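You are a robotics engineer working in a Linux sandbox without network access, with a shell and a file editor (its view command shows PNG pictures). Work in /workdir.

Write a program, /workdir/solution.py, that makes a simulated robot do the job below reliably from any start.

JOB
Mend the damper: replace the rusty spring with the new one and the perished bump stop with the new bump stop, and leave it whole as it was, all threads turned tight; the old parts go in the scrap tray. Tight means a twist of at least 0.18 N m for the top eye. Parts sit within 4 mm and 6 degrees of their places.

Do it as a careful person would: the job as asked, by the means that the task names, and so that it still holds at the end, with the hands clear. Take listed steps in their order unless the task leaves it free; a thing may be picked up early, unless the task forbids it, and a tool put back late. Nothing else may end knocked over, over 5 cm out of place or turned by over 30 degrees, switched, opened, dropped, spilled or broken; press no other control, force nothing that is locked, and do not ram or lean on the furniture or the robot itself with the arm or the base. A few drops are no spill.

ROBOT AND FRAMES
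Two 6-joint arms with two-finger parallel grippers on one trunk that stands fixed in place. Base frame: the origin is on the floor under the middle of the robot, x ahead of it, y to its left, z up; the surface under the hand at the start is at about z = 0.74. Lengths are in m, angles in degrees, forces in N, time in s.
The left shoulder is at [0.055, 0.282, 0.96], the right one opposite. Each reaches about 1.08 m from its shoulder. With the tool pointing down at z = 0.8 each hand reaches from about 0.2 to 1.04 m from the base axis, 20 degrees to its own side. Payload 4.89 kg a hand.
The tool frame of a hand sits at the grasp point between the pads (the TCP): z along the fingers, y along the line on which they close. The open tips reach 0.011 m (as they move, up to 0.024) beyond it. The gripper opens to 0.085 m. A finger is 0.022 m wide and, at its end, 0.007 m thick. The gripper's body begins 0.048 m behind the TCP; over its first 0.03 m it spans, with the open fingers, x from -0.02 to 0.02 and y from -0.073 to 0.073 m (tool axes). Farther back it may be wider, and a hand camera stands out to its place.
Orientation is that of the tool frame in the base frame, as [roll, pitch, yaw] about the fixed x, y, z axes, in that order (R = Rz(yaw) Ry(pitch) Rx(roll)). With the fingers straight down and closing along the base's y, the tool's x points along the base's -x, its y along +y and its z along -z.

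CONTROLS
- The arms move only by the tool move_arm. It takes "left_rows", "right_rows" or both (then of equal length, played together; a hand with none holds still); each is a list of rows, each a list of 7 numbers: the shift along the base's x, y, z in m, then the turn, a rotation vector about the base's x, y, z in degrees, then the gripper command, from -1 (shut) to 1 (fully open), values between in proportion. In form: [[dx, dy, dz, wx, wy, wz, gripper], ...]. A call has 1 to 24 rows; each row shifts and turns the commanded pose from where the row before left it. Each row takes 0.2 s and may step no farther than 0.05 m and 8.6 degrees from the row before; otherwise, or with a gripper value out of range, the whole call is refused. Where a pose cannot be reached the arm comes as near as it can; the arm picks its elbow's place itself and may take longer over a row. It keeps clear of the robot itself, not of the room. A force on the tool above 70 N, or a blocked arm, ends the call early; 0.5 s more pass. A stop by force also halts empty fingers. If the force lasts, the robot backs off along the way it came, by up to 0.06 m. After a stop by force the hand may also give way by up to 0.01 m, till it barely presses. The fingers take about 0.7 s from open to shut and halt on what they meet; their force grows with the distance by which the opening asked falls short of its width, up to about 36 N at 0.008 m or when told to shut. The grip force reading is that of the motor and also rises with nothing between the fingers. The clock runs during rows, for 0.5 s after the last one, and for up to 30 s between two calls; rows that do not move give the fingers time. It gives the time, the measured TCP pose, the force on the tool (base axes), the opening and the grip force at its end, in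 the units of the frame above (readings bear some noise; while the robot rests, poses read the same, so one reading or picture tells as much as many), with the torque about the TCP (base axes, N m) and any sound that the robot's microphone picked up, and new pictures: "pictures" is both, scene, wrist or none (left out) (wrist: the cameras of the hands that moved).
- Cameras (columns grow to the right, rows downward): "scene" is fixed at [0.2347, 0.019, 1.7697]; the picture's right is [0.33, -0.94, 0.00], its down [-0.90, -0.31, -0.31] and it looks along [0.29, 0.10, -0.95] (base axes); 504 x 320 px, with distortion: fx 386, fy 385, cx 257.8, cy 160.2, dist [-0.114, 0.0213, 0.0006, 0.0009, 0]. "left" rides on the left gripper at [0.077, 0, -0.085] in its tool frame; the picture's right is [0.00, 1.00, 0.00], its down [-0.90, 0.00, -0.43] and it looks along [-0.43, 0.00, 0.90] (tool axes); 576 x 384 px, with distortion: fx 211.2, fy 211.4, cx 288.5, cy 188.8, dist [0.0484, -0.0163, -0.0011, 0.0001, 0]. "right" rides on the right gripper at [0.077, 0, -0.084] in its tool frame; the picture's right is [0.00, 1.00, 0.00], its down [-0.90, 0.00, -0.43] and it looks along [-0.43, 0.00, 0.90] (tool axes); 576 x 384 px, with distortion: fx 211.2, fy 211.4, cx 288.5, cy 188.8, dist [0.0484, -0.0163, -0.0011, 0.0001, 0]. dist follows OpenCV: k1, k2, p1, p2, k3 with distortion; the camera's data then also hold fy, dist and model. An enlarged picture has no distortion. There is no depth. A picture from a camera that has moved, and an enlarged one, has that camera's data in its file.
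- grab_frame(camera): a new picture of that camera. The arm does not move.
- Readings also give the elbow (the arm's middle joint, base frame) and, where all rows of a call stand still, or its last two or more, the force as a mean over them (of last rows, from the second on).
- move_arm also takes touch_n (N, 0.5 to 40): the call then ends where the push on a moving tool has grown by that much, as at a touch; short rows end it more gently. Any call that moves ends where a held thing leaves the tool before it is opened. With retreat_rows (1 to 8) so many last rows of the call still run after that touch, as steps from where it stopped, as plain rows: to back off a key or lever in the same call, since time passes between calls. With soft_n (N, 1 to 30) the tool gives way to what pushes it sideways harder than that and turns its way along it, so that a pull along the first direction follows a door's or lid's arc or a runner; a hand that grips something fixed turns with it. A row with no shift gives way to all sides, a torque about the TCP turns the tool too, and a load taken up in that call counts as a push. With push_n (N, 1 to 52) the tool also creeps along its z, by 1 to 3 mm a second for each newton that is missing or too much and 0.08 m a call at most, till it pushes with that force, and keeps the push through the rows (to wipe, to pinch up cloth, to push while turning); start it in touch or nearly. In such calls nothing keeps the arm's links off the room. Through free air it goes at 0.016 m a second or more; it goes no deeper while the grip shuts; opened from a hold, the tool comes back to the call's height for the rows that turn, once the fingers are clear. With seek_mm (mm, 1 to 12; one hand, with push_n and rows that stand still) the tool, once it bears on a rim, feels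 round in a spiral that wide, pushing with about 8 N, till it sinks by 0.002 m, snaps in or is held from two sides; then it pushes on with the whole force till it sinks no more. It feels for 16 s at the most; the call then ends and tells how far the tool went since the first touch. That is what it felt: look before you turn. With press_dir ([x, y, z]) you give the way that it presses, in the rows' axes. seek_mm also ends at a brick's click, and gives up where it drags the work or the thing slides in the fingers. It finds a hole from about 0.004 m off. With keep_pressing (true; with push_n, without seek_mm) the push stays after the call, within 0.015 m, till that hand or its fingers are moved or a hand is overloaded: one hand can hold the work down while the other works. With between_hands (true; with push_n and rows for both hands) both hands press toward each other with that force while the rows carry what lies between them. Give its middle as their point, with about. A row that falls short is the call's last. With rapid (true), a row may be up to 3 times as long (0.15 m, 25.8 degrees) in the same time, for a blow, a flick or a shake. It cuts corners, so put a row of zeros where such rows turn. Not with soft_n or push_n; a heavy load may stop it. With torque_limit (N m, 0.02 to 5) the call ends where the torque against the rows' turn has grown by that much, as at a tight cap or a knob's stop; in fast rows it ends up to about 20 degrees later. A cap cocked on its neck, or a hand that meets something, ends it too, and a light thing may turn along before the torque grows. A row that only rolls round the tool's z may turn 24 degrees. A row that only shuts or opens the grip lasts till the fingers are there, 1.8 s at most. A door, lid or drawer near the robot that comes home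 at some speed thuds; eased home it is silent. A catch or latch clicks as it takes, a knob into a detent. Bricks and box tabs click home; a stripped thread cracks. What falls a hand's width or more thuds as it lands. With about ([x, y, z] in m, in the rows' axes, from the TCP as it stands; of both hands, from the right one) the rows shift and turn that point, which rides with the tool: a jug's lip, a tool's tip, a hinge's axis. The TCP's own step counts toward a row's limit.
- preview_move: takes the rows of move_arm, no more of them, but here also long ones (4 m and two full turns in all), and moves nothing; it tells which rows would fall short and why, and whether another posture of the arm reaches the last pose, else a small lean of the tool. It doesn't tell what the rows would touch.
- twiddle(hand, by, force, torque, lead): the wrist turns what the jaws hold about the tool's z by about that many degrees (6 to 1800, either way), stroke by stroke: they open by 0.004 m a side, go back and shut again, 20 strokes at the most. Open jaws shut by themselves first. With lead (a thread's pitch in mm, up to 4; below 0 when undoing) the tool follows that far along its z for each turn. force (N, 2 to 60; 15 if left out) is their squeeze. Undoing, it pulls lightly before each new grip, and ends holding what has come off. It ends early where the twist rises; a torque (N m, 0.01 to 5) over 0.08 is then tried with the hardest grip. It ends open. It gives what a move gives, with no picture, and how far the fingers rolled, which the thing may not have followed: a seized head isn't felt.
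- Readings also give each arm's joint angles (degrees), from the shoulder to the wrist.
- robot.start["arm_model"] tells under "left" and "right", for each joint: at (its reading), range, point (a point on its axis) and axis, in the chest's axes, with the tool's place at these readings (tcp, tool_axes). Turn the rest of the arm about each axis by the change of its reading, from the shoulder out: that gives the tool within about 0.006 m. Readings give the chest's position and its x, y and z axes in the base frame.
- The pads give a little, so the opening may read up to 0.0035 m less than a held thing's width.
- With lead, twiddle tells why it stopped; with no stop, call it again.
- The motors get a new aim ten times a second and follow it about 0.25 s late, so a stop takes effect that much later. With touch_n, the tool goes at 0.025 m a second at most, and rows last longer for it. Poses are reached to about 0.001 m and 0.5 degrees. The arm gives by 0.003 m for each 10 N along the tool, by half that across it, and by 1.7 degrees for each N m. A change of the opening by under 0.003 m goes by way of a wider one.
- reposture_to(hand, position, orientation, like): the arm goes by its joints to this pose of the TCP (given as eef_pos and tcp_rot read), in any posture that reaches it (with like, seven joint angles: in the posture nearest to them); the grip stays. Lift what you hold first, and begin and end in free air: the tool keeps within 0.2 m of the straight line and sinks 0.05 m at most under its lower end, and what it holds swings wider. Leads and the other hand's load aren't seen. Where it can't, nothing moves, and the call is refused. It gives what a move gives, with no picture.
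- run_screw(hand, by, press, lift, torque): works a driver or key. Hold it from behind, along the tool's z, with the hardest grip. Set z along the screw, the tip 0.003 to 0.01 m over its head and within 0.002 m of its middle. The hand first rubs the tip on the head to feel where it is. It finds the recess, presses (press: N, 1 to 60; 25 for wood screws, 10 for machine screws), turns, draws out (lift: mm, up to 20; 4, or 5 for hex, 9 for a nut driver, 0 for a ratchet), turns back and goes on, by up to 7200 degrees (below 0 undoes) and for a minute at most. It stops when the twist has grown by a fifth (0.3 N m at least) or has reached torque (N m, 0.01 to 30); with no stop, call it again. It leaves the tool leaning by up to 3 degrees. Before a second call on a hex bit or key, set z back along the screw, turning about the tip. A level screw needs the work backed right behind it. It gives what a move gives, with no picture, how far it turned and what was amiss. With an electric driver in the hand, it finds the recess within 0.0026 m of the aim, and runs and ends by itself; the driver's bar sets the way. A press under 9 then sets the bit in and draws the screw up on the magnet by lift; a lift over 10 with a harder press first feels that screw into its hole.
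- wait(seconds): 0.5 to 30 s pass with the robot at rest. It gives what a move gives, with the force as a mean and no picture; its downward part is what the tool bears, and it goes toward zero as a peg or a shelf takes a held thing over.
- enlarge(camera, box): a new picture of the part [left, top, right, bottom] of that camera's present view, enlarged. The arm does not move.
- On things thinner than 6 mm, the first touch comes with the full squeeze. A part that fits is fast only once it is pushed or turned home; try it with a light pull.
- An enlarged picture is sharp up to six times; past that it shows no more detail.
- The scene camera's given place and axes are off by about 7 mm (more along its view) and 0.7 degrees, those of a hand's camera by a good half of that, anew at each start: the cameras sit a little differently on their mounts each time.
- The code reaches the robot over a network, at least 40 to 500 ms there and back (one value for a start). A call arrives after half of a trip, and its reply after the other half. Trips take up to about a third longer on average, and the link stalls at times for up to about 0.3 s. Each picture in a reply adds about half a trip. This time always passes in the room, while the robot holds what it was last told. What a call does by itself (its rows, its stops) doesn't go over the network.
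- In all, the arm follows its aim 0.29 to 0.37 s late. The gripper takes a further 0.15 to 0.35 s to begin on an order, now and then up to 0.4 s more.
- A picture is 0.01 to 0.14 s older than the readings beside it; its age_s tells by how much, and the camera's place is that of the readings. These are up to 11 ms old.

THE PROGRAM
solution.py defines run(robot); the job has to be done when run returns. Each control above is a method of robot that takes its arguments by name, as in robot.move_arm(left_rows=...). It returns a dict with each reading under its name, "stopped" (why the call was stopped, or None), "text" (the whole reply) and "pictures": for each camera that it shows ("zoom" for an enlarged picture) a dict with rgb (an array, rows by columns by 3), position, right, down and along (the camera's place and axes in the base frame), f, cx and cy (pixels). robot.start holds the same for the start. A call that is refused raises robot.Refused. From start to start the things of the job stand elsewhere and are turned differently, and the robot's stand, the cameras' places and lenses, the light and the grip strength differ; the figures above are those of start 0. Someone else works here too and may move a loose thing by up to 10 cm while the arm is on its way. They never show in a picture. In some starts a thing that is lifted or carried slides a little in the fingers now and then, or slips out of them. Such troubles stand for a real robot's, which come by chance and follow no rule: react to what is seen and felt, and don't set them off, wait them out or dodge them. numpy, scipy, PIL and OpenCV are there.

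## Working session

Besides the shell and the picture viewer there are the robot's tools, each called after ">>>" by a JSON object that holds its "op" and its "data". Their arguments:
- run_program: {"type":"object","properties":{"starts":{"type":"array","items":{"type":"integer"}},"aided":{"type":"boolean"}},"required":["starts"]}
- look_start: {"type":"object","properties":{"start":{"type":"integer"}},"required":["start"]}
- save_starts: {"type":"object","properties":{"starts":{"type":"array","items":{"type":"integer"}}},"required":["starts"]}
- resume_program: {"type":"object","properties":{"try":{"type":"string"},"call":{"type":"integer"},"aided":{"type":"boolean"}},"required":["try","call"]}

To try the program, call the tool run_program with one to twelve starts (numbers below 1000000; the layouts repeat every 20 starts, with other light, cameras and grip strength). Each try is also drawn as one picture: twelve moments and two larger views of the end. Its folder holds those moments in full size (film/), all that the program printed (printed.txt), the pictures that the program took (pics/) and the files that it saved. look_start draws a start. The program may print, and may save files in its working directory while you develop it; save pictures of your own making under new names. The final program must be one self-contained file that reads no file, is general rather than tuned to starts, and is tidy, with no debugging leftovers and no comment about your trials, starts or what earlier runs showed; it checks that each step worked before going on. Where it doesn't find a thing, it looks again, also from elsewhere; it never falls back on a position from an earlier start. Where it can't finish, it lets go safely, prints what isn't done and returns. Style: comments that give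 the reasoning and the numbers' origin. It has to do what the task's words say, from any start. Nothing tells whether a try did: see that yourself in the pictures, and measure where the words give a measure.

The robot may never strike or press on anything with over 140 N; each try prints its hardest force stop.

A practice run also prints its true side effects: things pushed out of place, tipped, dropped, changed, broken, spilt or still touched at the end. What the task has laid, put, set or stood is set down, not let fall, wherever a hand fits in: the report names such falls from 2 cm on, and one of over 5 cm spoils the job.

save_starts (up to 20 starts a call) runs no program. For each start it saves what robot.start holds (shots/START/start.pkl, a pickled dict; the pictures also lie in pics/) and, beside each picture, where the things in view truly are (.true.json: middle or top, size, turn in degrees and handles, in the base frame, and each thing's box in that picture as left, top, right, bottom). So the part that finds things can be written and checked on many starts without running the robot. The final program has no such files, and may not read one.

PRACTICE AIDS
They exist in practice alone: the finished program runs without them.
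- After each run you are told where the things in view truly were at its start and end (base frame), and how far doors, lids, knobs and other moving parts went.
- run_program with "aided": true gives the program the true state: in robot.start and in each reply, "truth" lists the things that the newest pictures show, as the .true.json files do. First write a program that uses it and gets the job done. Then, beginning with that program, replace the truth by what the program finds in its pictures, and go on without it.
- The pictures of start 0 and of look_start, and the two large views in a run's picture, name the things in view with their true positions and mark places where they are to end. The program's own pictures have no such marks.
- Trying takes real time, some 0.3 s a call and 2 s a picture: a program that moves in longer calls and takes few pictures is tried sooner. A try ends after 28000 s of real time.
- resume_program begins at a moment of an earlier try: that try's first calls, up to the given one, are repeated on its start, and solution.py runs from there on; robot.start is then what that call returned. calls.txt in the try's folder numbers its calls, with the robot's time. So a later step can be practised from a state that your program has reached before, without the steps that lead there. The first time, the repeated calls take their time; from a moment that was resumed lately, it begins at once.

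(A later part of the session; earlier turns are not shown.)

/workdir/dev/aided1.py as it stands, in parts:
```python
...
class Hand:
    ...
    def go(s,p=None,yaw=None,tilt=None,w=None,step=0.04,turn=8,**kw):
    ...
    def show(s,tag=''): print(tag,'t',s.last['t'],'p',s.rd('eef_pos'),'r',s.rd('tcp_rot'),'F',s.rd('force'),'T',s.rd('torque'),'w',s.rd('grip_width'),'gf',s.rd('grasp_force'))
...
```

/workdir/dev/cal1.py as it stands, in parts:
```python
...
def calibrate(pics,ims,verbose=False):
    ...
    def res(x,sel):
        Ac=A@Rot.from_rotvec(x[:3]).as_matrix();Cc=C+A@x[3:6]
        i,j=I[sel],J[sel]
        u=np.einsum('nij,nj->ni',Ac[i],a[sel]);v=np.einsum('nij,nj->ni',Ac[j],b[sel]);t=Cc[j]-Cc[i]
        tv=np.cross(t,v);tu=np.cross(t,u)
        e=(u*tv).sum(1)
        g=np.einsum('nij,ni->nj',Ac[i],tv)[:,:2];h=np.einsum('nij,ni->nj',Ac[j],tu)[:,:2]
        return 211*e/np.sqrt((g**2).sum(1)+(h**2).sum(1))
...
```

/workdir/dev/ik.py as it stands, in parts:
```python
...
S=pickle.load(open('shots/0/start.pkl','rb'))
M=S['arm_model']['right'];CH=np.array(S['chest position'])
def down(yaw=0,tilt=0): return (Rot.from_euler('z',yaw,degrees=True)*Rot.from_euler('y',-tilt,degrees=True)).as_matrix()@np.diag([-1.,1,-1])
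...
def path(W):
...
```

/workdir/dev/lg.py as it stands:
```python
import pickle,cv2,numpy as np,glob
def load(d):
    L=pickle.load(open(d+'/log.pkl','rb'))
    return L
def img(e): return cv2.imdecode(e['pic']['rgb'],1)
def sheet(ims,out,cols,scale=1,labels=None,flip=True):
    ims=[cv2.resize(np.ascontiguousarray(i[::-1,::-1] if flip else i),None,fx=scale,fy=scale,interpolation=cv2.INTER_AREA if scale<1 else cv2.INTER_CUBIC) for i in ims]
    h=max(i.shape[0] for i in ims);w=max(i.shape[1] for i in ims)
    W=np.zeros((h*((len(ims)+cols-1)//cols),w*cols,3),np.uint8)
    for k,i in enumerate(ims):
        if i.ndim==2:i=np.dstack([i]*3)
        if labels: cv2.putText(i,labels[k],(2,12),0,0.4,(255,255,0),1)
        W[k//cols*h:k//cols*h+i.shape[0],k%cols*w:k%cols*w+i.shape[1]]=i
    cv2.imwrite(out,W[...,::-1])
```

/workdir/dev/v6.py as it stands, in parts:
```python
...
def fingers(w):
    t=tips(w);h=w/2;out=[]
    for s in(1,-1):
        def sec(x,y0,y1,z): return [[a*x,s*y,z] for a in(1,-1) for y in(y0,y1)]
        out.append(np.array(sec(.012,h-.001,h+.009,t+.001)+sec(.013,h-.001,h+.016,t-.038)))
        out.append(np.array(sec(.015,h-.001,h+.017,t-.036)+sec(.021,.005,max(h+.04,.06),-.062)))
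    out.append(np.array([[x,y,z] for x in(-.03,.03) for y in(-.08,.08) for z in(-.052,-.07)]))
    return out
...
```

```bash
mkdir -p /workdir/src && cd /workdir && cat > src/a_geometry.py <<'E'
"""Mend the damper: exchange its spring and its bump stop.

The card behind the damper gives the stack on the rod, from below: bump stop, spring, spring
guide, shroud, top eye. The right hand unscrews the eye and stands eye, shroud and guide on the
bench; the left hand lays the two old parts in the tray; the right hand stacks everything up again
and screws the eye tight.

Things are found by fitting their outline to the pixels of their colour in the hand cameras'
pictures. Nothing is taken to be where it was left: each part is looked at before it is gripped,
while it is carried and after it is let go.

Lengths are in m and angles in degrees, unless a comment says mm.
"""
import itertools
from dataclasses import dataclass, field

import cv2
import numpy as np
from scipy import ndimage
from scipy.optimize import least_squares, minimize
from scipy.spatial.transform import Rotation


class Trouble(Exception):
    """A step has failed; the message says how."""


class Lost(Trouble):
    """The part that was held is no longer between the fingers."""


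# --------------------------------------------------------------------------------------------
# Geometry
# --------------------------------------------------------------------------------------------

UP = np.array([0.0, 0.0, 1.0])


def euler(yaw, pitch=0.0, spin=0.0):
    return Rotation.from_euler("ZYZ", [yaw, pitch, spin], degrees=True).as_matrix()


def aim(yaw, tilt=0.0):
    """Tool axes with level jaws; the fingers lean from straight down toward `yaw` by `tilt`."""
    return euler(yaw, -tilt) @ np.diag([-1.0, 1.0, -1.0])


def heading(yaw):
    return euler(yaw)[:, 0]


def wrap(angle, period=360.0):
    return (angle + period / 2) % period - period / 2


def apart(a, b):
    """Level distance of two points."""
    return float(np.hypot(a[0] - b[0], a[1] - b[1]))


def lathe(*profile):
    """Points of a convex round piece from its (height, radius) pairs in mm."""
    angles = np.radians(np.arange(0, 360, 15))
    return np.array([[r * np.cos(a), r * np.sin(a), z] for z, r in profile for a in angles]) / 1000


def slab(*profile, corner=0.0):
    """Points of a convex piece from its (height, half length, half width) sections in mm."""
    angles = np.radians(np.arange(11.25, 360, 22.5))
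    return np.array([[np.sign(np.cos(a)) * (x - corner) + corner * np.cos(a),
                      np.sign(np.sin(a)) * (y - corner) + corner * np.sin(a), z]
                     for z, x, y in profile for a in angles]) / 1000


@dataclass(eq=False)
class Thing:
    """A rigid thing. Its pose is [x, y, z of its middle, yaw, pitch, spin], or None if unknown."""
    name: str
    colour: str
    pieces: list            # convex point sets, z along the thing's axis
    width: float = 0.0      # across the jaws
    seat: float = 0.0       # height of its foot over the bench when it is on the damper
    hold: float = 0.0       # height of the TCP over its foot in the grip from above
    rests: tuple = ()       # the (pitch, spin) pairs in which it can lie, besides standing
    keyed: bool = False     # its yaw matters
    pose: np.ndarray = field(default=None, init=False)

    def __post_init__(self):
        self.height = max(piece[:, 2].max() for piece in self.pieces)
        self.pieces = [piece - UP * self.height / 2 for piece in self.pieces]
        self.radius = max(np.hypot(piece[:, 0], piece[:, 1]).max() for piece in self.pieces)

    def placed(self, pose=None):
        pose = self.pose if pose is None else pose
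        turn = euler(*pose[3:])
        return [piece @ turn.T + pose[:3] for piece in self.pieces]

    def resting(self, place, floor, yaw=0.0, pitch=0.0, spin=0.0):
        """The pose over `place` in which its lowest point is at the height `floor`."""
        pose = np.array([place[0], place[1], 0.0, yaw, pitch, spin])
        pose[2] = floor - np.vstack(self.placed(pose))[:, 2].min()
        return pose


def make_parts():
    """The loose parts. Outlines and seats are measured in side views of the damper.

    The grips put the fingertips, which reach 22 to 24 mm beyond the TCP, on the widest round of
    each part and just clear of what it rests on; the eye is held by its two flats.
    """
    stop = lathe((0, 9.5), (3, 11), (15, 11), (20, 8))
    spring = lathe((0, 17.5), (118, 17.5))
    ring = lathe((-9, 13.5), (9, 13.5))[:, [0, 2, 1]] + UP * 0.0285
    on_side = ((90, 0),)
    return (
        Thing("top eye", "steel", [lathe((0, 11.5), (3, 11.5)), lathe((3, 8), (17, 8)), ring],
              0.018, 0.1915, 0.036, ((86, 0), (92, 90)), keyed=True),
        Thing("shroud", "blue", [lathe((0, 22), (72, 22), (76, 20.5), (77.5, 17))],
              0.044, 0.114, 0.066, on_side),
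        Thing("spring guide", "cream", [lathe((0, 12), (8, 12)), lathe((8, 18), (17, 18))],
              0.036, 0.172, 0.031, ((180, 0), (53, 0))),
        Thing("rusty spring", "rust", [spring], 0.035, 0.062, 0.110, on_side),
        Thing("old bump stop", "brown", [stop], 0.022, 0.135, 0.026, on_side),
        Thing("new spring", "steel", [spring], 0.035, 0.062, 0.110, on_side),
        Thing("new bump stop", "orange", [stop], 0.022, 0.135, 0.026, on_side + ((180, 0),)),
    )


def make_fixtures():
    """The tray, and the bare damper: base plate, clevis, spring seat, body and rod."""
    tray = Thing("scrap tray", "yellow", [slab((0, 103, 53), (30, 105, 55), corner=10)], keyed=True)
    damper = Thing("damper", "steel", [
        slab((0, 42, 42), (8, 42, 42)), lathe((8, 26), (62, 21)), lathe((62, 12), (135, 12)),
        lathe((135, 4), (199, 4))])
    return tray, damper


def fingertip(opening):
    """How far the fingertips reach beyond the TCP; the linkage draws them back as it opens."""
    return np.interp(opening, [0.022, 0.036, 0.044, 0.065, 0.085],
                     [0.0239, 0.0229, 0.0221, 0.0176, 0.0107])


def finger_outline(opening):
    """Convex pieces, in tool axes, that cover the fingers as their own camera sees them."""
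    tip, inner = fingertip(opening), opening / 2 - 0.001
    pieces = [np.array(list(itertools.product((-0.03, 0.03), (-0.08, 0.08), (-0.052, -0.07))))]
    for side in (-1, 1):
        sections = [[[x, side * y, z] for x in (-half, half) for y in (near, far)]
                    for half, near, far, z in (
                        (0.012, inner, inner + 0.010, tip + 0.001),
                        (0.014, inner, inner + 0.018, tip - 0.037),
                        (0.021, 0.005, max(inner + 0.041, 0.06), -0.062))]
        pieces += [np.vstack(sections[:2]), np.vstack(sections[1:])]
    return pieces


E
cat > src/b_vision.py <<'E'
# --------------------------------------------------------------------------------------------
# Seeing
# --------------------------------------------------------------------------------------------

# Colours are told by log(red / green) and log(blue / green), which shade hardly changes. Each
# camera is first balanced so that the green mat has this colour.
MAT_RGB = np.array([55.0, 70.0, 56.0])


def ramp(value, low, high):
    return np.clip((value - low) / (high - low), 0, 1)


def chroma(rgb):
    logs = np.log(rgb.astype(np.float32) + 8)       # the offset keeps grain out of the dark
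    return logs[..., 0] - logs[..., 1], logs[..., 2] - logs[..., 1]


def colour_share(rgb, colour):
    """From 0 to 1, how well each pixel has the colour; the bounds lie between the materials."""
    red, blue = chroma(rgb)
    bright = rgb.max(axis=-1)

    def near(red0, blue0, reach):
        return ramp(np.hypot(red - red0, blue - blue0), reach + 0.025, reach - 0.025)

    if colour == "blue":
        return ramp(red, -0.26, -0.36) * ramp(blue, 0.03, 0.13)
    if colour == "orange":
        return ramp(red, 0.30, 0.42) * ramp(-blue - 0.5 * red, 0.0, 0.12)
    if colour == "yellow":
        return ramp(-blue - red, 0.20, 0.32) * ramp(red, -0.05, 0.03) * ramp(red, 0.42, 0.32)
    if colour == "rust":
        return ramp(red, 0.22, 0.30) * ramp(-blue - 0.3 * red, 0.0, 0.06) * ramp(-blue - red, 0.1, 0.0)
    if colour == "brown":
        return near(0.17, -0.21, 0.14)
    if colour == "cream":
        return near(0.02, -0.10, 0.11) * ramp(bright, 70, 100)
    if colour == "steel":
        return near(0.0, -0.03, 0.13) * ramp(bright, 20, 40)
    # Bare bench: the green mat, the wood or the blue mat.
    return np.maximum.reduce([near(-0.21, -0.19, 0.11), near(0.17, -0.21, 0.11), near(-0.17, 0.19, 0.1)])


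def camera_axes(picture):
    axes = np.column_stack([picture["right"], picture["down"], picture["along"]])
    return Rotation.from_matrix(axes).as_matrix()


def camera_matrix(picture):
    return np.array([[picture["f"], 0, picture["cx"]],
                     [0, picture.get("fy", picture["f"]), picture["cy"]], [0, 0, 1.0]])


class View:
    """An undistorted, colour-balanced picture with the corrected place of its camera."""

    def __init__(self, picture, mount, fingers=()):
        axes = camera_axes(picture)
        self.axes = axes @ Rotation.from_rotvec(mount[:3]).as_matrix()
        self.origin = np.asarray(picture["position"]) + axes @ mount[3:6]
        self.matrix = camera_matrix(picture)
        self.rgb = (picture["rgb"] * mount[6:]).astype(np.float32)
        self.seen = np.ones(self.rgb.shape[:2], np.float32)
        if picture.get("dist") is not None:
            self.rgb, self.seen = (cv2.undistort(image, self.matrix, np.asarray(picture["dist"]))
                                   for image in (self.rgb, self.seen))
        self.seen = (self.seen > 0.99) & ~self.outline(fingers)

    def project(self, points):
        local = (np.asarray(points) - self.origin) @ self.axes @ self.matrix.T
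        return np.clip(local[..., :2] / np.maximum(local[..., 2:], 1e-3), -5000, 5000)

    def on_level(self, columns, rows, z):
        """Where the rays of these pixels meet the height z."""
        rays = np.stack([columns, rows, np.ones_like(rows)], -1) @ (self.axes @ np.linalg.inv(self.matrix)).T
        return self.origin + rays * (z - self.origin[2]) / np.minimum(rays[..., 2:], -1e-3)

    def scale(self, point):
        """Pixels per metre at a point."""
        return self.matrix[0, 0] / max((point[:3] - self.origin) @ self.axes[:, 2], 0.02)

    def cover(self, pieces, margin=2):
        """A window round the pieces, the share of each of its pixels that they cover, their area."""
        hulls = [cv2.convexHull(self.project(piece).astype(np.float32))[:, 0] for piece in pieces
                 if ((piece - self.origin) @ self.axes[:, 2]).max() > 0.01]
        if not hulls:
            return np.s_[:0, :0], np.zeros((0, 0)), 1.0
        corners = np.vstack(hulls)
        size = self.seen.shape[::-1]
        low = np.clip(corners.min(0).astype(int) - margin, 0, size)
        high = np.clip(corners.max(0).astype(int) + margin + 1, 0, size)
        share = np.zeros((high - low)[::-1], np.uint8)
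        for hull in hulls if share.size else ():
            cv2.fillConvexPoly(share, np.round((hull - low) * 16).astype(np.int32), 255, cv2.LINE_AA, 4)
        area = cv2.contourArea(cv2.convexHull(corners))
        return np.s_[low[1]:high[1], low[0]:high[0]], share / np.float32(255), max(area, 1.0)

    def outline(self, pieces):
        mask = np.zeros(self.seen.shape, bool)
        window, share, _ = self.cover(pieces)
        mask[window] = share > 0
        return mask

    def sample(self, image, points):
        """The image's values at these points in space; 0 outside the picture."""
        pixels = self.project(points)
        return ndimage.map_coordinates(image.astype(np.float32), [pixels[..., 1], pixels[..., 0]], order=0)


def calibrate(pictures):
    """A hand camera's mount from pictures at several hand poses, and the points that they show.

    The stated mount is off by several mm, while the holes have 0.5 mm of play. With the right
    correction the two rays to each matched feature meet. The mount is returned as a rotation
    vector, a shift and the gains that balance the colours.
    """
    sift = cv2.SIFT_create(contrastThreshold=0.02)
    features = []
    for picture in pictures:
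        keys, descriptors = sift.detectAndCompute(cv2.cvtColor(picture["rgb"], cv2.COLOR_RGB2GRAY), None)
        if len(keys) < 20:
            raise Trouble("a hand camera shows nothing")
        # OpenCV's SIFT puts its points a quarter of a pixel too far right and down.
        pixels = np.array([key.pt for key in keys]) - 0.25
        flat = cv2.undistortPoints(pixels[:, None], camera_matrix(picture), np.asarray(picture["dist"]))
        features.append((np.c_[flat[:, 0], np.ones(len(keys))], descriptors))
    pairs = []
    for i, j in itertools.combinations(range(len(pictures)), 2):
        for best, second in cv2.BFMatcher().knnMatch(features[i][1], features[j][1], k=2):
            a, b = features[i][0][best.queryIdx], features[j][0][best.trainIdx]
            if best.distance < 0.8 * second.distance and np.linalg.norm(a - b) > 0.02:   # not on a finger
                pairs.append((i, j, a, b))
    if len(pairs) < 100:
        raise Trouble("a hand camera's pictures have too little in common")
    first, second, first_ray, second_ray = map(np.array, zip(*pairs))
    axes = np.array([camera_axes(picture) for picture in pictures])
    origins = np.array([picture["position"] for picture in pictures])

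    def rays(mount):
        turned, moved = axes @ Rotation.from_rotvec(mount[:3]).as_matrix(), origins + axes @ mount[3:]
        return (moved[first], np.einsum("nij,nj->ni", turned[first], first_ray),
                moved[second], np.einsum("nij,nj->ni", turned[second], second_ray))

    def miss(mount):
        """By how many pixels each pair of rays fails to meet."""
        p, u, q, v = rays(mount)
        across_u, across_v = np.cross(q - p, u), np.cross(q - p, v)
        return pictures[0]["f"] * (u * across_v).sum(1) / np.sqrt((across_u ** 2 + across_v ** 2).sum(1))

    mount, spread = np.zeros(6), np.repeat([0.007, 0.004], 3)     # the stated 0.4 degrees and 4 mm
    for gate in (10, 3, 1):                                       # pixels; drops the false matches
        good = np.abs(miss(mount)) < gate
        mount = least_squares(lambda m: np.r_[miss(m)[good], 0.1 * m / spread], mount,
                              loss="cauchy", f_scale=gate / 4, x_scale=spread).x
    p, u, q, v = (array[good] for array in rays(mount))
    normal = np.cross(u, v)
    sine = np.linalg.norm(normal, axis=1)
    points = p + u * ((np.cross(q - p, v) * normal).sum(1) / sine ** 2)[:, None]

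    pixels = np.vstack([picture["rgb"].reshape(-1, 3) for picture in pictures])
    red, blue = chroma(pixels)
    mat = pixels[(red < -0.08) & (blue < -0.05) & (pixels[:, 1] > 30)]
    gains = MAT_RGB / np.median(mat, axis=0) if len(mat) > 5000 else np.ones(3)
    return np.r_[mount, gains], points[sine > 0.15]               # near-parallel rays give no depth


class Evidence:
    """What some views say about the pose of one thing. `hidden` masks, per view, other things."""

    def __init__(self, thing, views, hidden=None):
        self.thing, self.views = thing, views
        self.valid = [view.seen if hidden is None else view.seen & ~hidden(view) for view in views]
        self.share = [colour_share(view.rgb, thing.colour) * valid for view, valid in zip(views, self.valid)]

    def score(self, pose, areas):
        # Glints, holes and the gaps of a coil take a third of a part's pixels, while its colour
        # is rare outside: so a patch is worth covering from a share of 0.35 on.
        total = 0.0
        pieces = self.thing.placed(pose)
        for view, share, valid, area in zip(self.views, self.share, self.valid, areas):
            window, cover, _ = view.cover(pieces)
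            total += ((share[window] - 0.35 * valid[window]) * cover).sum() / area
        return total

    def areas(self, pose):
        return [view.cover(self.thing.placed(pose))[2] for view in self.views]

    def fit(self, pose, steps):
        """The best pose near `pose` that mixes of `steps` (changes of the pose) lead to."""
        areas, steps = self.areas(pose), np.atleast_2d(steps)
        for size in (1.0, 0.3):                     # a second, smaller simplex undoes a collapse
            simplex = size * np.vstack([np.zeros(len(steps)), np.eye(len(steps))])
            pose = pose + minimize(lambda mix: -self.score(pose + mix @ steps, areas), simplex[0],
                                   method="Nelder-Mead",
                                   options=dict(initial_simplex=simplex, xatol=0.02, fatol=1e-3)).x @ steps
        return pose

    def quality(self, pose):
        """The colour's share inside the outline less that in a 4 mm band round it, or 0 if unseen."""
        marks = []
        for view, share, valid in zip(self.views, self.share, self.valid):
            band = int(0.004 * view.scale(pose)) + 2
            window, cover, area = view.cover(self.thing.placed(pose), band)
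            inside = (cover > 0.5) & valid[window]
            if inside.sum() > 0.25 * area:
                around = (ndimage.distance_transform_edt(cover < 0.1) < band) & (cover < 0.1) & valid[window]
                marks.append(share[window][inside].mean() - share[window][around].sum() / max(around.sum(), 1))
        return float(np.mean(marks)) if marks else 0.0

    def blobs(self, z):
        """Places at height z of the patches of the colour that are about the thing's size."""
        size = 2 * self.thing.radius
        for view, share in zip(self.views, self.share):
            solid = ndimage.binary_closing(ndimage.uniform_filter(share, 3) > 0.5, iterations=2)
            _, _, stats, centres = cv2.connectedComponentsWithStats(solid.astype(np.uint8))
            for (column, row), pixels in zip(centres[1:], stats[1:, cv2.CC_STAT_AREA]):
                place = view.on_level(column, row, z)
                area = pixels / view.scale(place) ** 2
                if 0.15 * size * min(size, self.thing.height) < area < 4 * size * max(size, self.thing.height):
                    yield place

    def settle(self, pose):
        """Fit a thing that rests on a level: its place and, where that shows, its yaw."""
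        shows_yaw = self.thing.keyed or pose[4] % 180
        return self.fit(pose, np.diag([0.004, 0.004, 0, 12, 0, 0])[[0, 1, 3] if shows_yaw else [0, 1]])

    def search(self, floor, allowed, rests):
        """The pose on `floor`, at an allowed place, that the views back best, and its quality."""
        found = []
        for pitch, spin in rests:
            yaws = range(0, 360, 30) if pitch % 180 else range(0, 180, 30) if self.thing.keyed else [0]
            middle = self.thing.resting((0, 0), floor, 0, pitch, spin)[2]
            guesses = [np.r_[place, yaw, pitch, spin] for place in self.blobs(middle) if allowed(place)
                       for yaw in yaws]
            guesses.sort(key=lambda guess: -self.score(guess, self.areas(guess)))
            tried = []
            for guess in guesses:
                if len(tried) < 6 and all(apart(guess, other) > 0.012 or abs(wrap(guess[3] - other[3])) > 75
                                          for other in tried):
                    tried.append(guess)
                    pose = self.settle(guess)
                    if allowed(pose):
                        found.append((self.quality(pose), pose))
        quality, pose = max(found, key=lambda entry: entry[0], default=(0.0, None))
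        return pose, quality


E
cat > dev/sv.py <<'E'
"""offline access to the vision code"""
import sys,glob,pickle,time;sys.path.insert(0,'dev')
from lg import load,img,sheet
exec(open('src/a_geometry.py').read()+open('src/b_vision.py').read())
RUNS=sorted(glob.glob('runs/01[345]*'))
def pic(e): p=dict(e['pic']);p['rgb']=img(e);return p
def rotm(r): return Rotation.from_euler('xyz',r,degrees=True).as_matrix()
try: CAL=pickle.load(open('dev/cal2.pkl','rb'))
except Exception: CAL={}
def view(d,e): return View(pic(e),CAL[d,e['hand']][0],[p@rotm(e['r']).T+e['p'] for p in finger_outline(e['w'])])
TN={'top eye':'top eye','shroud':'blue shroud','spring guide':'spring guide','rusty spring':'rusty spring','old bump stop':'perished bump stop','new spring':'new spring','new bump stop':'new bump stop','scrap tray':'scrap tray'}
def tr(e,n):
    for t in e['truth'] or []:
        if t['name']==TN.get(n,n):return t
def draw(v,pieces,im=None,c=(255,0,255)):
    if im is None: im=(255*(np.clip(v.rgb,0,255)/255)**.7).astype(np.uint8)
    cs,_=cv2.findContours(v.outline(pieces).astype(np.uint8),cv2.RETR_LIST,1);cv2.drawContours(im,cs,-1,c,1);return im
E
cat > dev/t1.py <<'E'
from sv import *
for d in RUNS:
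    L=load(d);o=[]
    for h in('left','right'):
        E=[e for e in L if e['tag']=='cal' and e['hand']==h]
        CAL[d,h]=m,P=calibrate([pic(e) for e in E])
        z=P[:,2];z=z[abs(z-.74)<.03];z0=np.median(z)
        for k in range(5): z0=np.mean(z[abs(z-z0)<.002])
        eye,sh,*_=make_parts();t=tr(E[0],'shroud');V=[view(d,e) for e in E]
        ev=Evidence(sh,V);p=ev.fit(np.r_[np.array(t['centre'])+.004,0,0,0],np.diag([.004]*3+[0]*3)[:3])
        o+=[h[0],len(P),(abs(z-z0)<.002).sum(),round((z0-.74)*1e3,1),((p[:3]-[*t['centre'][:2],.89275])*1e3).round(1),round(ev.quality(p),2)]
    print(d[9:],*o)
pickle.dump(CAL,open('dev/cal2.pkl','wb'))
E
python dev/t1.py
```

```text
start1 l 1300 111 4.1 [-0.2 -0.7 -2.9] 0.62 r 1315 44 8.7 [ 0.3  0.5 -3. ] 0.62
start2 l 1132 69 5.6 [ 0.4 -0.2 -3.1] 0.61 r 1019 102 4.0 [ 0.2 -1.1 -2.4] 0.64
start4 l 1508 125 5.2 [-0.7 -0.8 -3.1] 0.6 r 1219 133 3.2 [ 0.6 -0.1 -2.9] 0.61
start5 l 1400 201 2.6 [ 1.   1.  -2.6] 0.6 r 1171 116 4.4 [ 0.6 -0.5 -2.2] 0.61
start0 l 1421 124 4.8 [-0.7  0.6 -1.8] 0.63 r 1310 99 6.6 [ 0.9  0.1 -2.4] 0.62
start10 l 1184 186 1.8 [ 0.6 -1.  -2.9] 0.63 r 1322 106 5.1 [-0.5 -0.1 -2.1] 0.63
start11 l 1023 178 3.4 [ 0.2 -0.7 -2.8] 0.64 r 1037 114 3.6 [-0.1  0.3 -2.8] 0.64
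start3 l 1083 91 4.6 [-1.1 -0.4 -2.9] 0.6 r 1185 84 6.0 [-0.1  0.8 -2.2] 0.6
start6 l 1375 144 4.7 [ 1.   0.1 -2. ] 0.62 r 965 86 6.1 [-0.6  0.1 -2.9] 0.64
start7 l 983 156 2.3 [ 1.6 -0.1 -3.3] 0.61 r 1190 157 2.1 [ 0.4 -0.8 -4. ] 0.6
start8 l 1471 146 3.3 [ 0.2  0.5 -2.9] 0.63 r 1406 138 4.6 [ 0.9 -0.6 -2.6] 0.64
start9 l 1020 130 3.2 [ 1.3 -1.  -3.2] 0.63 r 1029 115 3.6 [-0.5 -0.8 -2.3] 0.62
start12 l 1306 163 3.4 [ 1.1 -1.9 -2.9] 0.61 r 819 61 3.5 [-0.7 -0.8 -3.4] 0.62
start13 l 1240 178 1.4 [ 0.6 -1.  -2.9] 0.62 r 1257 205 2.7 [-0.  -0.1 -2.7] 0.61
start14 l 933 144 2.8 [-0.8  0.4 -2.7] 0.61 r 1374 104 5.4 [ 0.5  0.8 -2.3] 0.62
start15 l 1281 133 3.6 [ 0.2  0.3 -3. ] 0.63 r 1277 109 5.8 [ 0.3 -1.1 -2.1] 0.65
start16 l 1546 208 1.9 [-0.4  1.1 -2.9] 0.61 r 991 79 5.5 [ 0.6  0.9 -2. ] 0.63
start17 l 1356 155 4.1 [ 0.4 -0.7 -3.5] 0.62 r 1189 95 5.5 [-0.5  0.9 -3.3] 0.64
start18 l 1654 115 4.3 [-0.7  0.8 -3.3] 0.64 r 1346 107 4.3 [ 0.9  0.6 -3.4] 0.63
start19 l 1180 239 -0.0 [ 1.4 -0.2 -3.4] 0.6 r 1400 117 2.3 [ 0.6 -1.9 -3.1] 0.59
start27 l 1116 105 4.6 [ 0.5 -1.1 -2.1] 0.64 r 1273 118 5.2 [-0.9 -0.3 -3.1] 0.63
start29 l 1523 138 3.3 [-0.2 -0.4 -3.3] 0.6 r 845 87 3.8 [ 1.3 -0.2 -3.5] 0.61
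start30 l 1296 120 2.8 [ 1.4  0.7 -2. ] 0.6 r 1146 54 8.6 [ 0.6 -0.4 -1.8] 0.62
```

```bash
cd /workdir && ls src dev | tr '\n' ' ' && cat > dev/t2.py <<'E'
from sv import *
import collections
S=collections.defaultdict(list);ims=[];lab=[]
for d in RUNS:
    L=load(d);P=make_parts()
    for e in L:
        for part in P:
            for kind in('near zoom ','near ','at ','high '):
                if e['tag']!=kind+TN[part.name]:continue
                t=tr(e,part.name)
                if not t or t['tilt']>1:continue
                v=view(d,e);p0=part.resting(t['centre'],.74,t['yaw']+90)
                if apart(p0,e['p'])>.004:continue
                ev=Evidence(part,[v]);p=ev.settle(p0+[.003,-.002,0,8,0,0]);err=rotm(e['r']).T@(p-p0)[:3]*1e3
                S[part.name,kind].append([*err[:2],wrap(p[3]-p0[3],180),ev.quality(p)])
                if kind=='near zoom ' and part.name in sys.argv[1:]:
                    im=draw(v,part.placed(p));c=v.project(p[:3]).astype(int);w=np.s_[max(c[1]-90,0):c[1]+90,c[0]-70:c[0]+70]
                    ims+=[im[w],(255*ev.share[0][w]).astype(np.uint8)];lab+=[d.split('start')[1],'']
    E=[e for e in L if e['tag']=='eye top zoom'];t=tr(L[0],'shroud');eye,sh=P[:2]
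    p0=np.r_[t['centre'][:2],.89275,0,0,0];eye.pose=np.r_[t['centre'][:2],.9525,90,0,0]
    for k,e in enumerate(E):
        ev=Evidence(sh,[view(d,e)],lambda v:v.outline(eye.placed()));p=ev.settle(p0+[.002,.002,0,0,0,0]);S['damper',k].append([*(p-p0)[:2]*1e3,0,ev.quality(p)])
        ev=Evidence(eye,[view(d,e)]);p=ev.settle(eye.pose+[.002,.002,0,10,0,0]);S['eye top',k].append([*(p-eye.pose)[:2]*1e3,p[3]-90,ev.quality(p)])
np.set_printoptions(precision=2,suppress=True)
for k,v in sorted(S.items(),key=str):
    v=np.array(v);print(k,len(v),'mean',v.mean(0),'sd',v.std(0)[:3],'max',np.abs(v).max(0)[:3],'minq',v[:,3].min().round(2))
if ims:sheet(ims,'pics/t2.png',12,1,labels=lab)
E
python dev/t2.py 'top eye' 'new spring'
```

```text
dev: aided1.py base.py cal.pkl cal1.py cal2.pkl e1.py e10.py e2.py e3.py e4.py e5.py e6.py e7.py e8.py e9.py ik.py lg.py mont.py summ1.py sv.py t1.py v1.py v2.py v3.py v4.py v5.py v6.py vis0.py  src: a_geometry.py b_vision.py ('damper', 0) 23 mean [1.02 0.52 0.   0.68] sd [0.74 0.71 0.  ] max [2.13 1.48 0.  ] minq 0.57
('damper', 1) 23 mean [-0.68  0.77  0.    0.62] sd [0.61 0.83 0.  ] max [2.07 2.08 0.  ] minq 0.54
('eye top', 0) 23 mean [ 0.4   0.54 -0.13  0.87] sd [0.7  0.69 0.34] max [1.45 1.63 1.09] minq 0.82
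('eye top', 1) 23 mean [-0.53  0.54 -0.04  0.83] sd [0.61 0.85 0.35] max [1.82 1.98 0.72] minq 0.79
('new bump stop', 'at ') 18 mean [-1.05  0.38  8.    0.89] sd [0.91 0.65 0.  ] max [2.96 1.37 8.  ] minq 0.75
('new bump stop', 'high ') 20 mean [-0.35  0.19  8.    0.78] sd [1.02 0.63 0.  ] max [2.9  1.23 8.  ] minq 0.62
('new bump stop', 'near ') 18 mean [-0.72  0.26  8.    0.9 ] sd [0.95 0.65 0.  ] max [2.59 1.31 8.  ] minq 0.73
('new bump stop', 'near zoom ') 18 mean [-0.72  0.51  8.    0.88] sd [0.92 0.6  0.  ] max [2.62 1.39 8.  ] minq 0.68
('new spring', 'at ') 18 mean [-0.77  0.16  8.    0.8 ] sd [1.55 0.54 0.  ] max [3.14 0.99 8.  ] minq 0.64
('new spring', 'high ') 18 mean [ 0.23 -0.07  8.    0.89] sd [1.82 0.58 0.  ] max [5.49 1.32 8.  ] minq 0.66
('new spring', 'near ') 18 mean [0.26 0.07 8.   0.86] sd [2.31 0.51 0.  ] max [6.38 0.92 8.  ] minq 0.61
('new spring', 'near zoom ') 18 mean [0.13 0.29 8.   0.87] sd [1.79 0.54 0.  ] max [4.38 1.14 8.  ] minq 0.61
('shroud', 'at ') 17 mean [-2.18  0.21  8.    0.88] sd [1.28 0.89 0.  ] max [3.99 1.67 8.  ] minq 0.81
('shroud', 'high ') 19 mean [-1.62 -0.02  8.    0.75] sd [1.23 0.82 0.  ] max [3.6  1.88 8.  ] minq 0.65
('shroud', 'near ') 18 mean [-1.98  0.16  8.    0.82] sd [1.11 0.75 0.  ] max [3.71 1.66 8.  ] minq 0.73
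('shroud', 'near zoom ') 18 mean [-1.54  0.51  8.    0.84] sd [0.91 0.79 0.  ] max [2.93 1.59 8.  ] minq 0.76
('spring guide', 'at ') 18 mean [-1.    0.23  8.    0.89] sd [0.64 0.63 0.  ] max [2.06 1.03 8.  ] minq 0.87
('spring guide', 'high ') 19 mean [-0.61 -0.09  8.    0.95] sd [0.65 0.84 0.  ] max [1.65 2.16 8.  ] minq 0.9
('spring guide', 'near ') 17 mean [-0.86  0.17  8.    0.92] sd [0.64 0.66 0.  ] max [1.92 1.25 8.  ] minq 0.89
('spring guide', 'near zoom ') 17 mean [-0.8   0.43  8.    0.93] sd [0.58 0.67 0.  ] max [1.72 1.13 8.  ] minq 0.91
('top eye', 'at ') 16 mean [-1.41  0.19 25.54  0.66] sd [ 0.79  0.79 40.17] max [ 2.96  1.38 89.91] minq 0.58
('top eye', 'high ') 18 mean [ -0.55   0.27 -19.85   0.79] sd [ 0.81  1.01 60.15] max [ 1.58  2.51 89.98] minq 0.71
('top eye', 'near ') 17 mean [-0.88  0.2  49.94  0.78] sd [ 0.88  0.79 48.75] max [ 2.21  1.75 89.74] minq 0.64
('top eye', 'near zoom ') 17 mean [-1.01  0.45  5.14  0.81] sd [ 0.8   0.78 89.14] max [ 2.34  1.37 90.  ] minq 0.74
```

View /workdir/pics/t2.png

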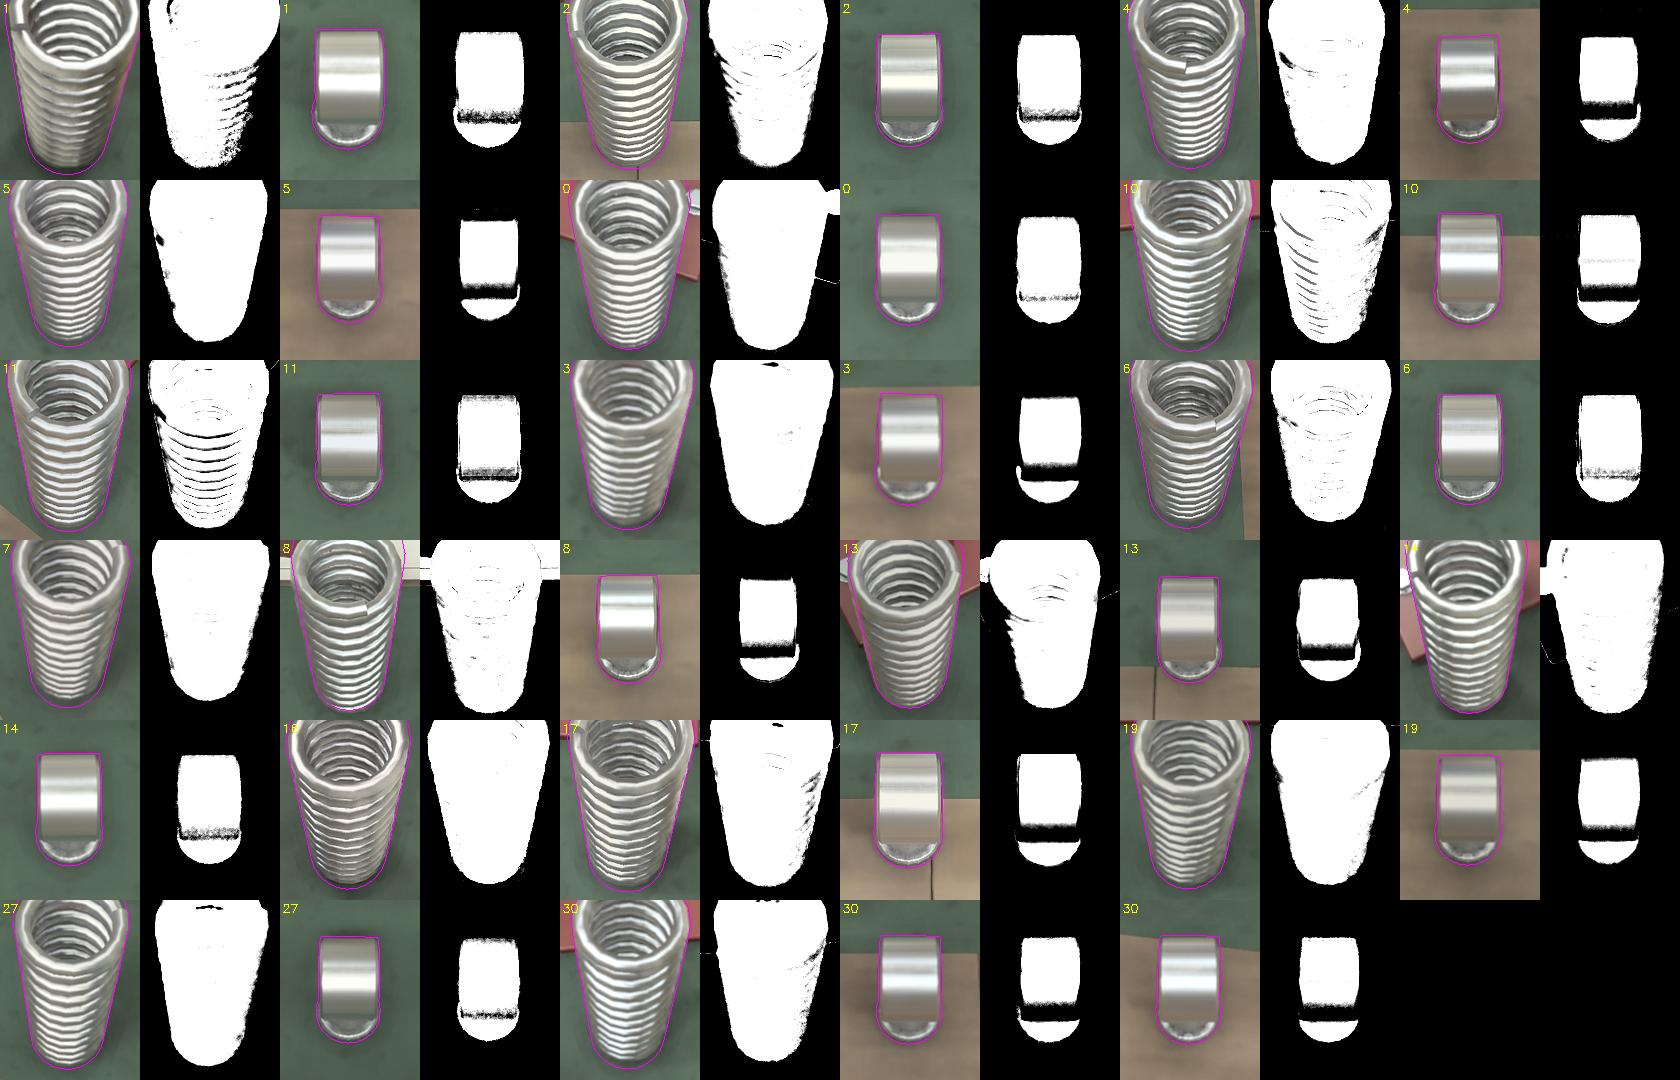

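```bash
cd /workdir && python - <<'E'
s=open('src/b_vision.py').read()
s=s.replace('''    return np.array([[picture["f"], 0, picture["cx"]],
                     [0, picture.get("fy", picture["f"]), picture["cy"]], [0, 0, 1.0]])''','''    """cx and cy count from the picture's corner, OpenCV from the middle of the first pixel."""
    return np.array([[picture["f"], 0, picture["cx"] - 0.5],
                     [0, picture.get("fy", picture["f"]), picture["cy"] - 0.5], [0, 0, 1.0]])''')
open('src/b_vision.py','w').write(s)
E
sed -i "s/t\['yaw'\]+90)/t['yaw'])/" dev/t2.py
cat > dev/t3.py <<'E'
from sv import *
np.set_printoptions(precision=2,suppress=True,linewidth=200)
M=[]
for d in RUNS:
    L=load(d);E=[e for e in L if e['tag']=='cal' and e['hand']=='right']
    CAL[d,'right']=m,_=calibrate([pic(e) for e in E])
    CAL[d,'left']=calibrate([pic(e) for e in L if e['tag']=='cal' and e['hand']=='left'])
    E2=[e for e in L if e['hand']=='right' and e['tag'] in('eye top','eye','stack','parked top eye','parked blue shroud','parked spring guide')]
    m2,_=calibrate([pic(e) for e in E+E2])
    t=tr(L[0],'shroud');eye,sh=make_parts()[:2];eye.pose=np.r_[t['centre'][:2],.9525,90,0,0];o=[]
    for mm in(m,m2):
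        for e in L:
            if e['tag'] in('eye top zoom',):
                v=View(pic(e),mm);p=Evidence(eye,[v]).settle(eye.pose+[.002,.002,0,10,0,0]);o+=list((rotm(e['r']).T@(p-eye.pose)[:3]*1e3)[:2])
    M.append(np.r_[np.degrees(m[:3]),m[3:6]*1e3,o]);print(d[9:],np.degrees(m2-m)[:3],(m2-m)[3:6]*1e3,np.array(o))
M=np.array(M);print(M.mean(0),M.std(0),sep='\n')
pickle.dump(CAL,open('dev/cal2.pkl','wb'))
E
python dev/t3.py
```

```text
start1 [0.05 0.05 0.  ] [-0.54  0.67 -0.25] [-0.03  1.14 -0.63  0.09 -0.35  0.66 -0.91 -0.33]
start2 [ 0.25 -0.15  0.09] [ 1.35  3.12 -0.16] [ 1.52 -1.2   2.04 -0.68 -0.67 -0.57  0.07  0.41]
start4 [-0.1  -0.08  0.03] [ 0.73 -0.62  0.23] [-0.3  -1.16 -0.81 -0.83 -0.05 -0.65 -0.6  -0.23]
start5 [-0.11  0.03 -0.05] [-0.44 -1.04 -0.01] [-0.86 -0.38  0.26 -0.34 -0.2  -0.75  0.87 -0.78]
start0 [ 0.03 -0.03 -0.11] [ 0.4   0.12 -0.28] [-0.86 -1.2  -0.52 -0.89 -0.77 -1.06 -0.37 -0.63]
start10 [0.03 0.12 0.07] [-1.23  0.21 -0.01] [ 0.42  0.13  0.14  0.74  0.32 -0.76  0.04 -0.17]
start11 [-0.06  0.04 -0.06] [-0.17 -0.61  0.11] [ 0.38  0.56 -0.58  0.51  0.68  0.42 -0.23  0.34]
start3 [-0.04 -0.01  0.02] [ 0.1  -0.41 -0.14] [-0.01  0.76 -1.37 -0.24  0.36  0.86 -1.04 -0.16]
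start6 [-0.05 -0.   -0.02] [-0.02 -0.43  0.1 ] [0.8  0.07 0.17 0.67 0.93 0.02 0.34 0.58]
start7 [ 0.09 -0.01  0.07] [0.06 0.97 0.2 ] [ 0.29 -0.71  0.93 -0.73 -0.42 -0.55  0.24 -0.57]
start8 [-0.02  0.05  0.04] [-0.58 -0.03 -0.23] [-0.49 -0.81  0.35 -0.39 -0.48 -1.21  0.41 -0.79]
start9 [0.02 0.02 0.02] [-0.17  0.28  0.35] [ 0.98 -0.19  0.37  0.29  0.6  -0.26 -0.09  0.16]
start12 [-0.    0.1  -0.02] [-1.2   0.09  0.22] [ 1.57 -0.11  1.08  1.06  1.38 -1.06  0.77  0.07]
start13 [-0.04  0.04  0.02] [-0.34 -0.38 -0.06] [-0.07 -0.59 -1.03  0.33  0.21 -0.91 -0.74  0.04]
start14 [-0.01  0.03 -0.04] [-0.27 -0.31 -0.1 ] [-0.8  -0.11 -0.99 -0.05 -0.46 -0.31 -0.63 -0.25]
start15 [ 0.04 -0.12 -0.26] [ 1.69  0.46 -0.33] [ 0.19 -0.57  0.77 -0.1   0.02  0.6   0.66  1.09]
start16 [-0.03  0.01 -0.  ] [-0.11 -0.14 -0.54] [-0.72  0.8  -0.97 -0.55 -0.55 -0.1  -0.76 -0.59]
start17 [-0.01  0.08 -0.03] [-0.79  0.01  0.02] [ 1.06  0.82 -0.4   0.97  1.02  0.17 -0.42  0.35]
start18 [-0.02  0.02 -0.  ] [-0.24  0.08  0.24] [-0.41  0.84 -0.57 -0.6  -0.67  0.67 -0.83 -0.81]
start19 [ 0.03 -0.01 -0.01] [0.14 0.23 0.18] [-0.48 -1.78  1.24 -1.04 -0.7  -1.16  1.08 -1.03]
start27 [-0.06 -0.04 -0.02] [ 0.37 -0.48 -0.3 ] [ 0.74  0.21 -0.78  0.48  1.17  0.41 -0.32  0.77]
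start29 [ 0.09 -0.09 -0.16] [1.2  1.29 0.16] [ 0.01  0.5   0.36 -0.3  -0.98 -0.01 -0.61  0.55]
start30 [ 0.01  0.05 -0.06] [-0.45  0.27 -0.01] [-0.41  0.1   0.3  -0.08 -0.62 -0.26  0.07 -0.49]
[ 0.07 -0.03  0.03  0.86 -0.19 -1.4   0.11 -0.13 -0.03 -0.07 -0.01 -0.25 -0.13 -0.11]
[0.26 0.26 0.23 2.13 2.5  5.55 0.71 0.77 0.85 0.6  0.68 0.63 0.6  0.56]
```

```bash
cd /workdir && cat > dev/t4.py <<'E'
from sv import *
np.set_printoptions(precision=1,suppress=True,linewidth=200)
for d in RUNS:
    L=load(d);E=[e for e in L if e['tag']=='cal'];V=[view(d,e) for e in E if e['hand']=='right'];t0=time.time()
    eye,sh,gd,rs,os_,ns,nb=P=make_parts();tray,dam=make_fixtures()
    p,q=Evidence(sh,V).search(.854,lambda p:True,[(0,0)]);D=p[:2];o=[d[9:],'D',(D-tr(E[0],'shroud')['centre'][:2])*1e3,round(q,2)]
    for t in(eye,sh,gd,rs,os_,dam):t.pose=t.resting(D,.74+t.seat,90)
    X=CAL[d,'right'][1]-[*D,.74];X=X[(X[:,0]>.08)&(abs(X[:,1])<.25)&(X[:,2]>.02)&(X[:,2]<.3)]
    A=np.c_[np.ones(len(X)),X[:,1:]];c=np.array([np.median(X[:,0]-.6*X[:,2]),0,.6])
    for s in(.02,.003):c=least_squares(lambda c:A@c-X[:,0],c,loss='cauchy',f_scale=s).x
    T=[t for e in E for t in e['truth'] if t['name']=='damper leaflet'][0]
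    o+=['card',len(X),(abs(A@c-X[:,0])<.004).sum(),(c*[1e3,57,57]),round(T['centre'][0]-D[0],3),T['yaw']+90]
    def hid(v):
        r,cl=np.indices(v.seen.shape);g=v.on_level(cl,r,.74)-[*D,0]
        return v.outline([p for t in(eye,sh,rs,dam) for p in t.placed()])|(g[...,0]>c[0]+c[1]*g[...,1])
    ok=lambda p:apart(p,D)<.45
    for t in(tray,ns,nb):
        p,q=Evidence(t,V,hid).search(.74,ok,((0,0),)+t.rests);T=[tr(e,t.name) for e in E if tr(e,t.name)][0]
        o+=[t.name[-6:],(p[:2]-T['centre'][:2])*1e3,round(q,2),round(wrap(p[3]-T['yaw']-90,180),1) if t is tray else p[4]]
    print(*o,round(time.time()-t0,1))
E
python dev/t4.py
```

```text
start1 D [0.1 0.4] 0.61 card 600 528 [154.7  -3.1  32.9] 0.259 3.0 p tray [0.4 0.4] 0.94 -0.2 spring [2.8 0.7] 0.92 0.0 p stop [-0.5  0.1] 0.94 0.0 2.2
start2 D [-0.7 -1. ] 0.63 card 312 225 [182.    7.9  33. ] 0.271 -8.0 p tray [-1.5  0.1] 0.97 0.2 spring [-0.2 -0.8] 0.85 0.0 p stop [-0.5 -1.3] 0.78 0.0 2.0
start4 D [ 0.2 -0.4] 0.61 card 413 351 [193.9 -12.2  33.9] 0.282 12.0 p tray [-0.5  0.4] 0.95 0.6 spring [-0.5  0.3] 0.84 0.0 p stop [-0.1 -0.2] 0.76 0.0 2.6
start5 D [ 0.3 -0.5] 0.61 card 391 327 [192.   -5.   32.9] 0.297 5.0 p tray [1.4 0.4] 0.93 0.4 spring [-0.3  0. ] 0.92 0.0 p stop [ 0.1 -0.6] 0.82 0.0 2.5
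start0 D [ 0.5 -0.2] 0.62 card 407 329 [179.   -3.7  32.7] 0.271 4.0 p tray [1.2 0.6] 0.96 0.2 spring [0.6 0.1] 0.89 0.0 p stop [-0.6  1.8] 0.77 90.0 2.6
start10 D [-0.6 -0.4] 0.63 card 497 438 [190.1  -2.6  33. ] 0.289 3.0 p tray [-1.  -0.2] 0.93 -0.3 spring [-0.2 -0. ] 0.91 0.0 p stop [-1.  -1.1] 0.82 180.0 2.4
start11 D [-0.7  0.4] 0.64 card 294 250 [168.4   6.2  33. ] 0.278 -6.0 p tray [0.1 1.1] 0.96 0.3 spring [-0.1  0.8] 0.85 0.0 p stop [-0.8 -0.2] 0.64 0.0 2.6
start3 D [-0.6  0.4] 0.6 card 501 426 [166.    1.3  32.9] 0.268 -1.0 p tray [-0.3  1.2] 0.94 -0.2 spring [0.1 0.5] 0.95 0.0 p stop [-0.3 -0.1] 0.8 0.0 2.5
start6 D [-0.9 -0.1] 0.63 card 291 248 [191.6  -2.4  33.5] 0.293 2.0 p tray [-0.2  0.5] 0.96 0.4 spring [-0.5 -0.9] 0.81 0.0 p stop [-1.3  0.3] 0.76 0.0 2.6
start7 D [-0.2 -0.7] 0.6 card 315 267 [152.1   1.5  32.7] 0.253 -1.0 p tray [ 0.3 -0.4] 0.95 0.1 spring [ 0.8 -1.3] 0.92 0.0 p stop [-1.5 -0.8] 0.75 180.0 2.4
start8 D [-0.  -0.7] 0.64 card 467 412 [156.1  -0.8  33.1] 0.256 1.0 p tray [ 0.7 -0.2] 0.95 0.3 spring [ 2.8 -1.6] 0.9 0.0 p stop [-0.2  0.2] 0.65 90.0 2.6
start9 D [-0.8 -0.8] 0.62 card 335 287 [183.4  -8.8  33.2] 0.282 9.0 p tray [-1.1  0.2] 0.96 0.4 spring [-1.  -0.1] 0.84 0.0 p stop [-1.4 -1.1] 0.84 0.0 2.7
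start12 D [-1. -1.] 0.61 card 281 226 [219.8   0.3  32.7] 0.32 0.0 p tray [-1.1  0.5] 0.96 0.3 spring [-1.5 -0.3] 0.84 0.0 p stop [ 0.7 -0.1] 0.77 0.0 2.7
start13 D [-0.5 -0.2] 0.61 card 354 298 [206.6   7.6  32.9] 0.299 -8.0 p tray [-0.2  0.7] 0.95 -0.4 spring [-0.4  0.1] 0.86 0.0 p stop [-0.4  1.7] 0.61 90.0 2.7
start14 D [0.  0.5] 0.61 card 506 427 [202.6   4.1  33.5] 0.305 -4.0 p tray [0.3 1.1] 0.95 0.3 spring [-0.5  0.8] 0.93 0.0 p stop [-0.4  1.3] 0.71 90.0 2.7
start15 D [ 0.  -1.2] 0.65 card 421 283 [184.4   1.   33.5] 0.286 -1.0 p tray [1.8 0.9] 0.95 -0.3 spring [-0.6 -0.3] 0.89 0.0 p stop [-1.5 -0.1] 0.72 90.0 2.9
start16 D [0.3 0.9] 0.62 card 373 332 [162.1  -0.3  32.9] 0.262 0.0 p tray [1.2 1.6] 0.96 -0.3 spring [1.1 1.2] 0.95 0.0 p stop [0.  2.6] 0.79 90.0 2.7
start17 D [-0.9  0.5] 0.63 card 361 315 [145.1   3.6  33.4] 0.252 -4.0 p tray [-0.8  1.6] 0.96 -0.1 spring [-0.4  0.5] 0.92 0.0 p stop [-1.3  1.2] 0.76 0.0 2.7
start18 D [0.3 0.4] 0.63 card 486 444 [146.8   1.1  32.8] 0.245 -1.0 p tray [1.5 1.4] 0.95 -0.1 spring [1.  0.3] 0.92 0.0 p stop [0.4 0.4] 0.78 0.0 2.7
start19 D [ 0.3 -2. ] 0.59 card 558 478 [172.2  -1.1  32.9] 0.273 1.0 p tray [ 0.4 -1.2] 0.94 -0.5 spring [ 0.6 -2.2] 0.93 0.0 p stop [-0.2 -1.3] 0.67 0.0 2.9
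start27 D [-1.1 -0.4] 0.62 card 309 259 [150.5   1.3  33. ] 0.254 -1.0 p tray [-1.4  0.2] 0.96 -0.0 spring [-0.7 -0.3] 0.9 0.0 p stop [-2.   0.1] 0.77 0.0 2.5
start29 D [ 0.5 -0.5] 0.6 card 254 230 [183.1  -8.9  33.2] 0.28 9.0 p tray [ 0.6 -0. ] 0.96 0.2 spring [0.2 0.4] 0.78 0.0 p stop [ 0.1 -0.8] 0.81 0.0 2.5
start30 D [ 0.2 -0.6] 0.62 card 462 404 [189.9  -2.7  33.1] 0.288 3.0 p tray [0.5 0.1] 0.9 -0.3 spring [ 0.9 -0.2] 0.94 0.0 p stop [ 0.4 -0.6] 0.87 0.0 2.3
```

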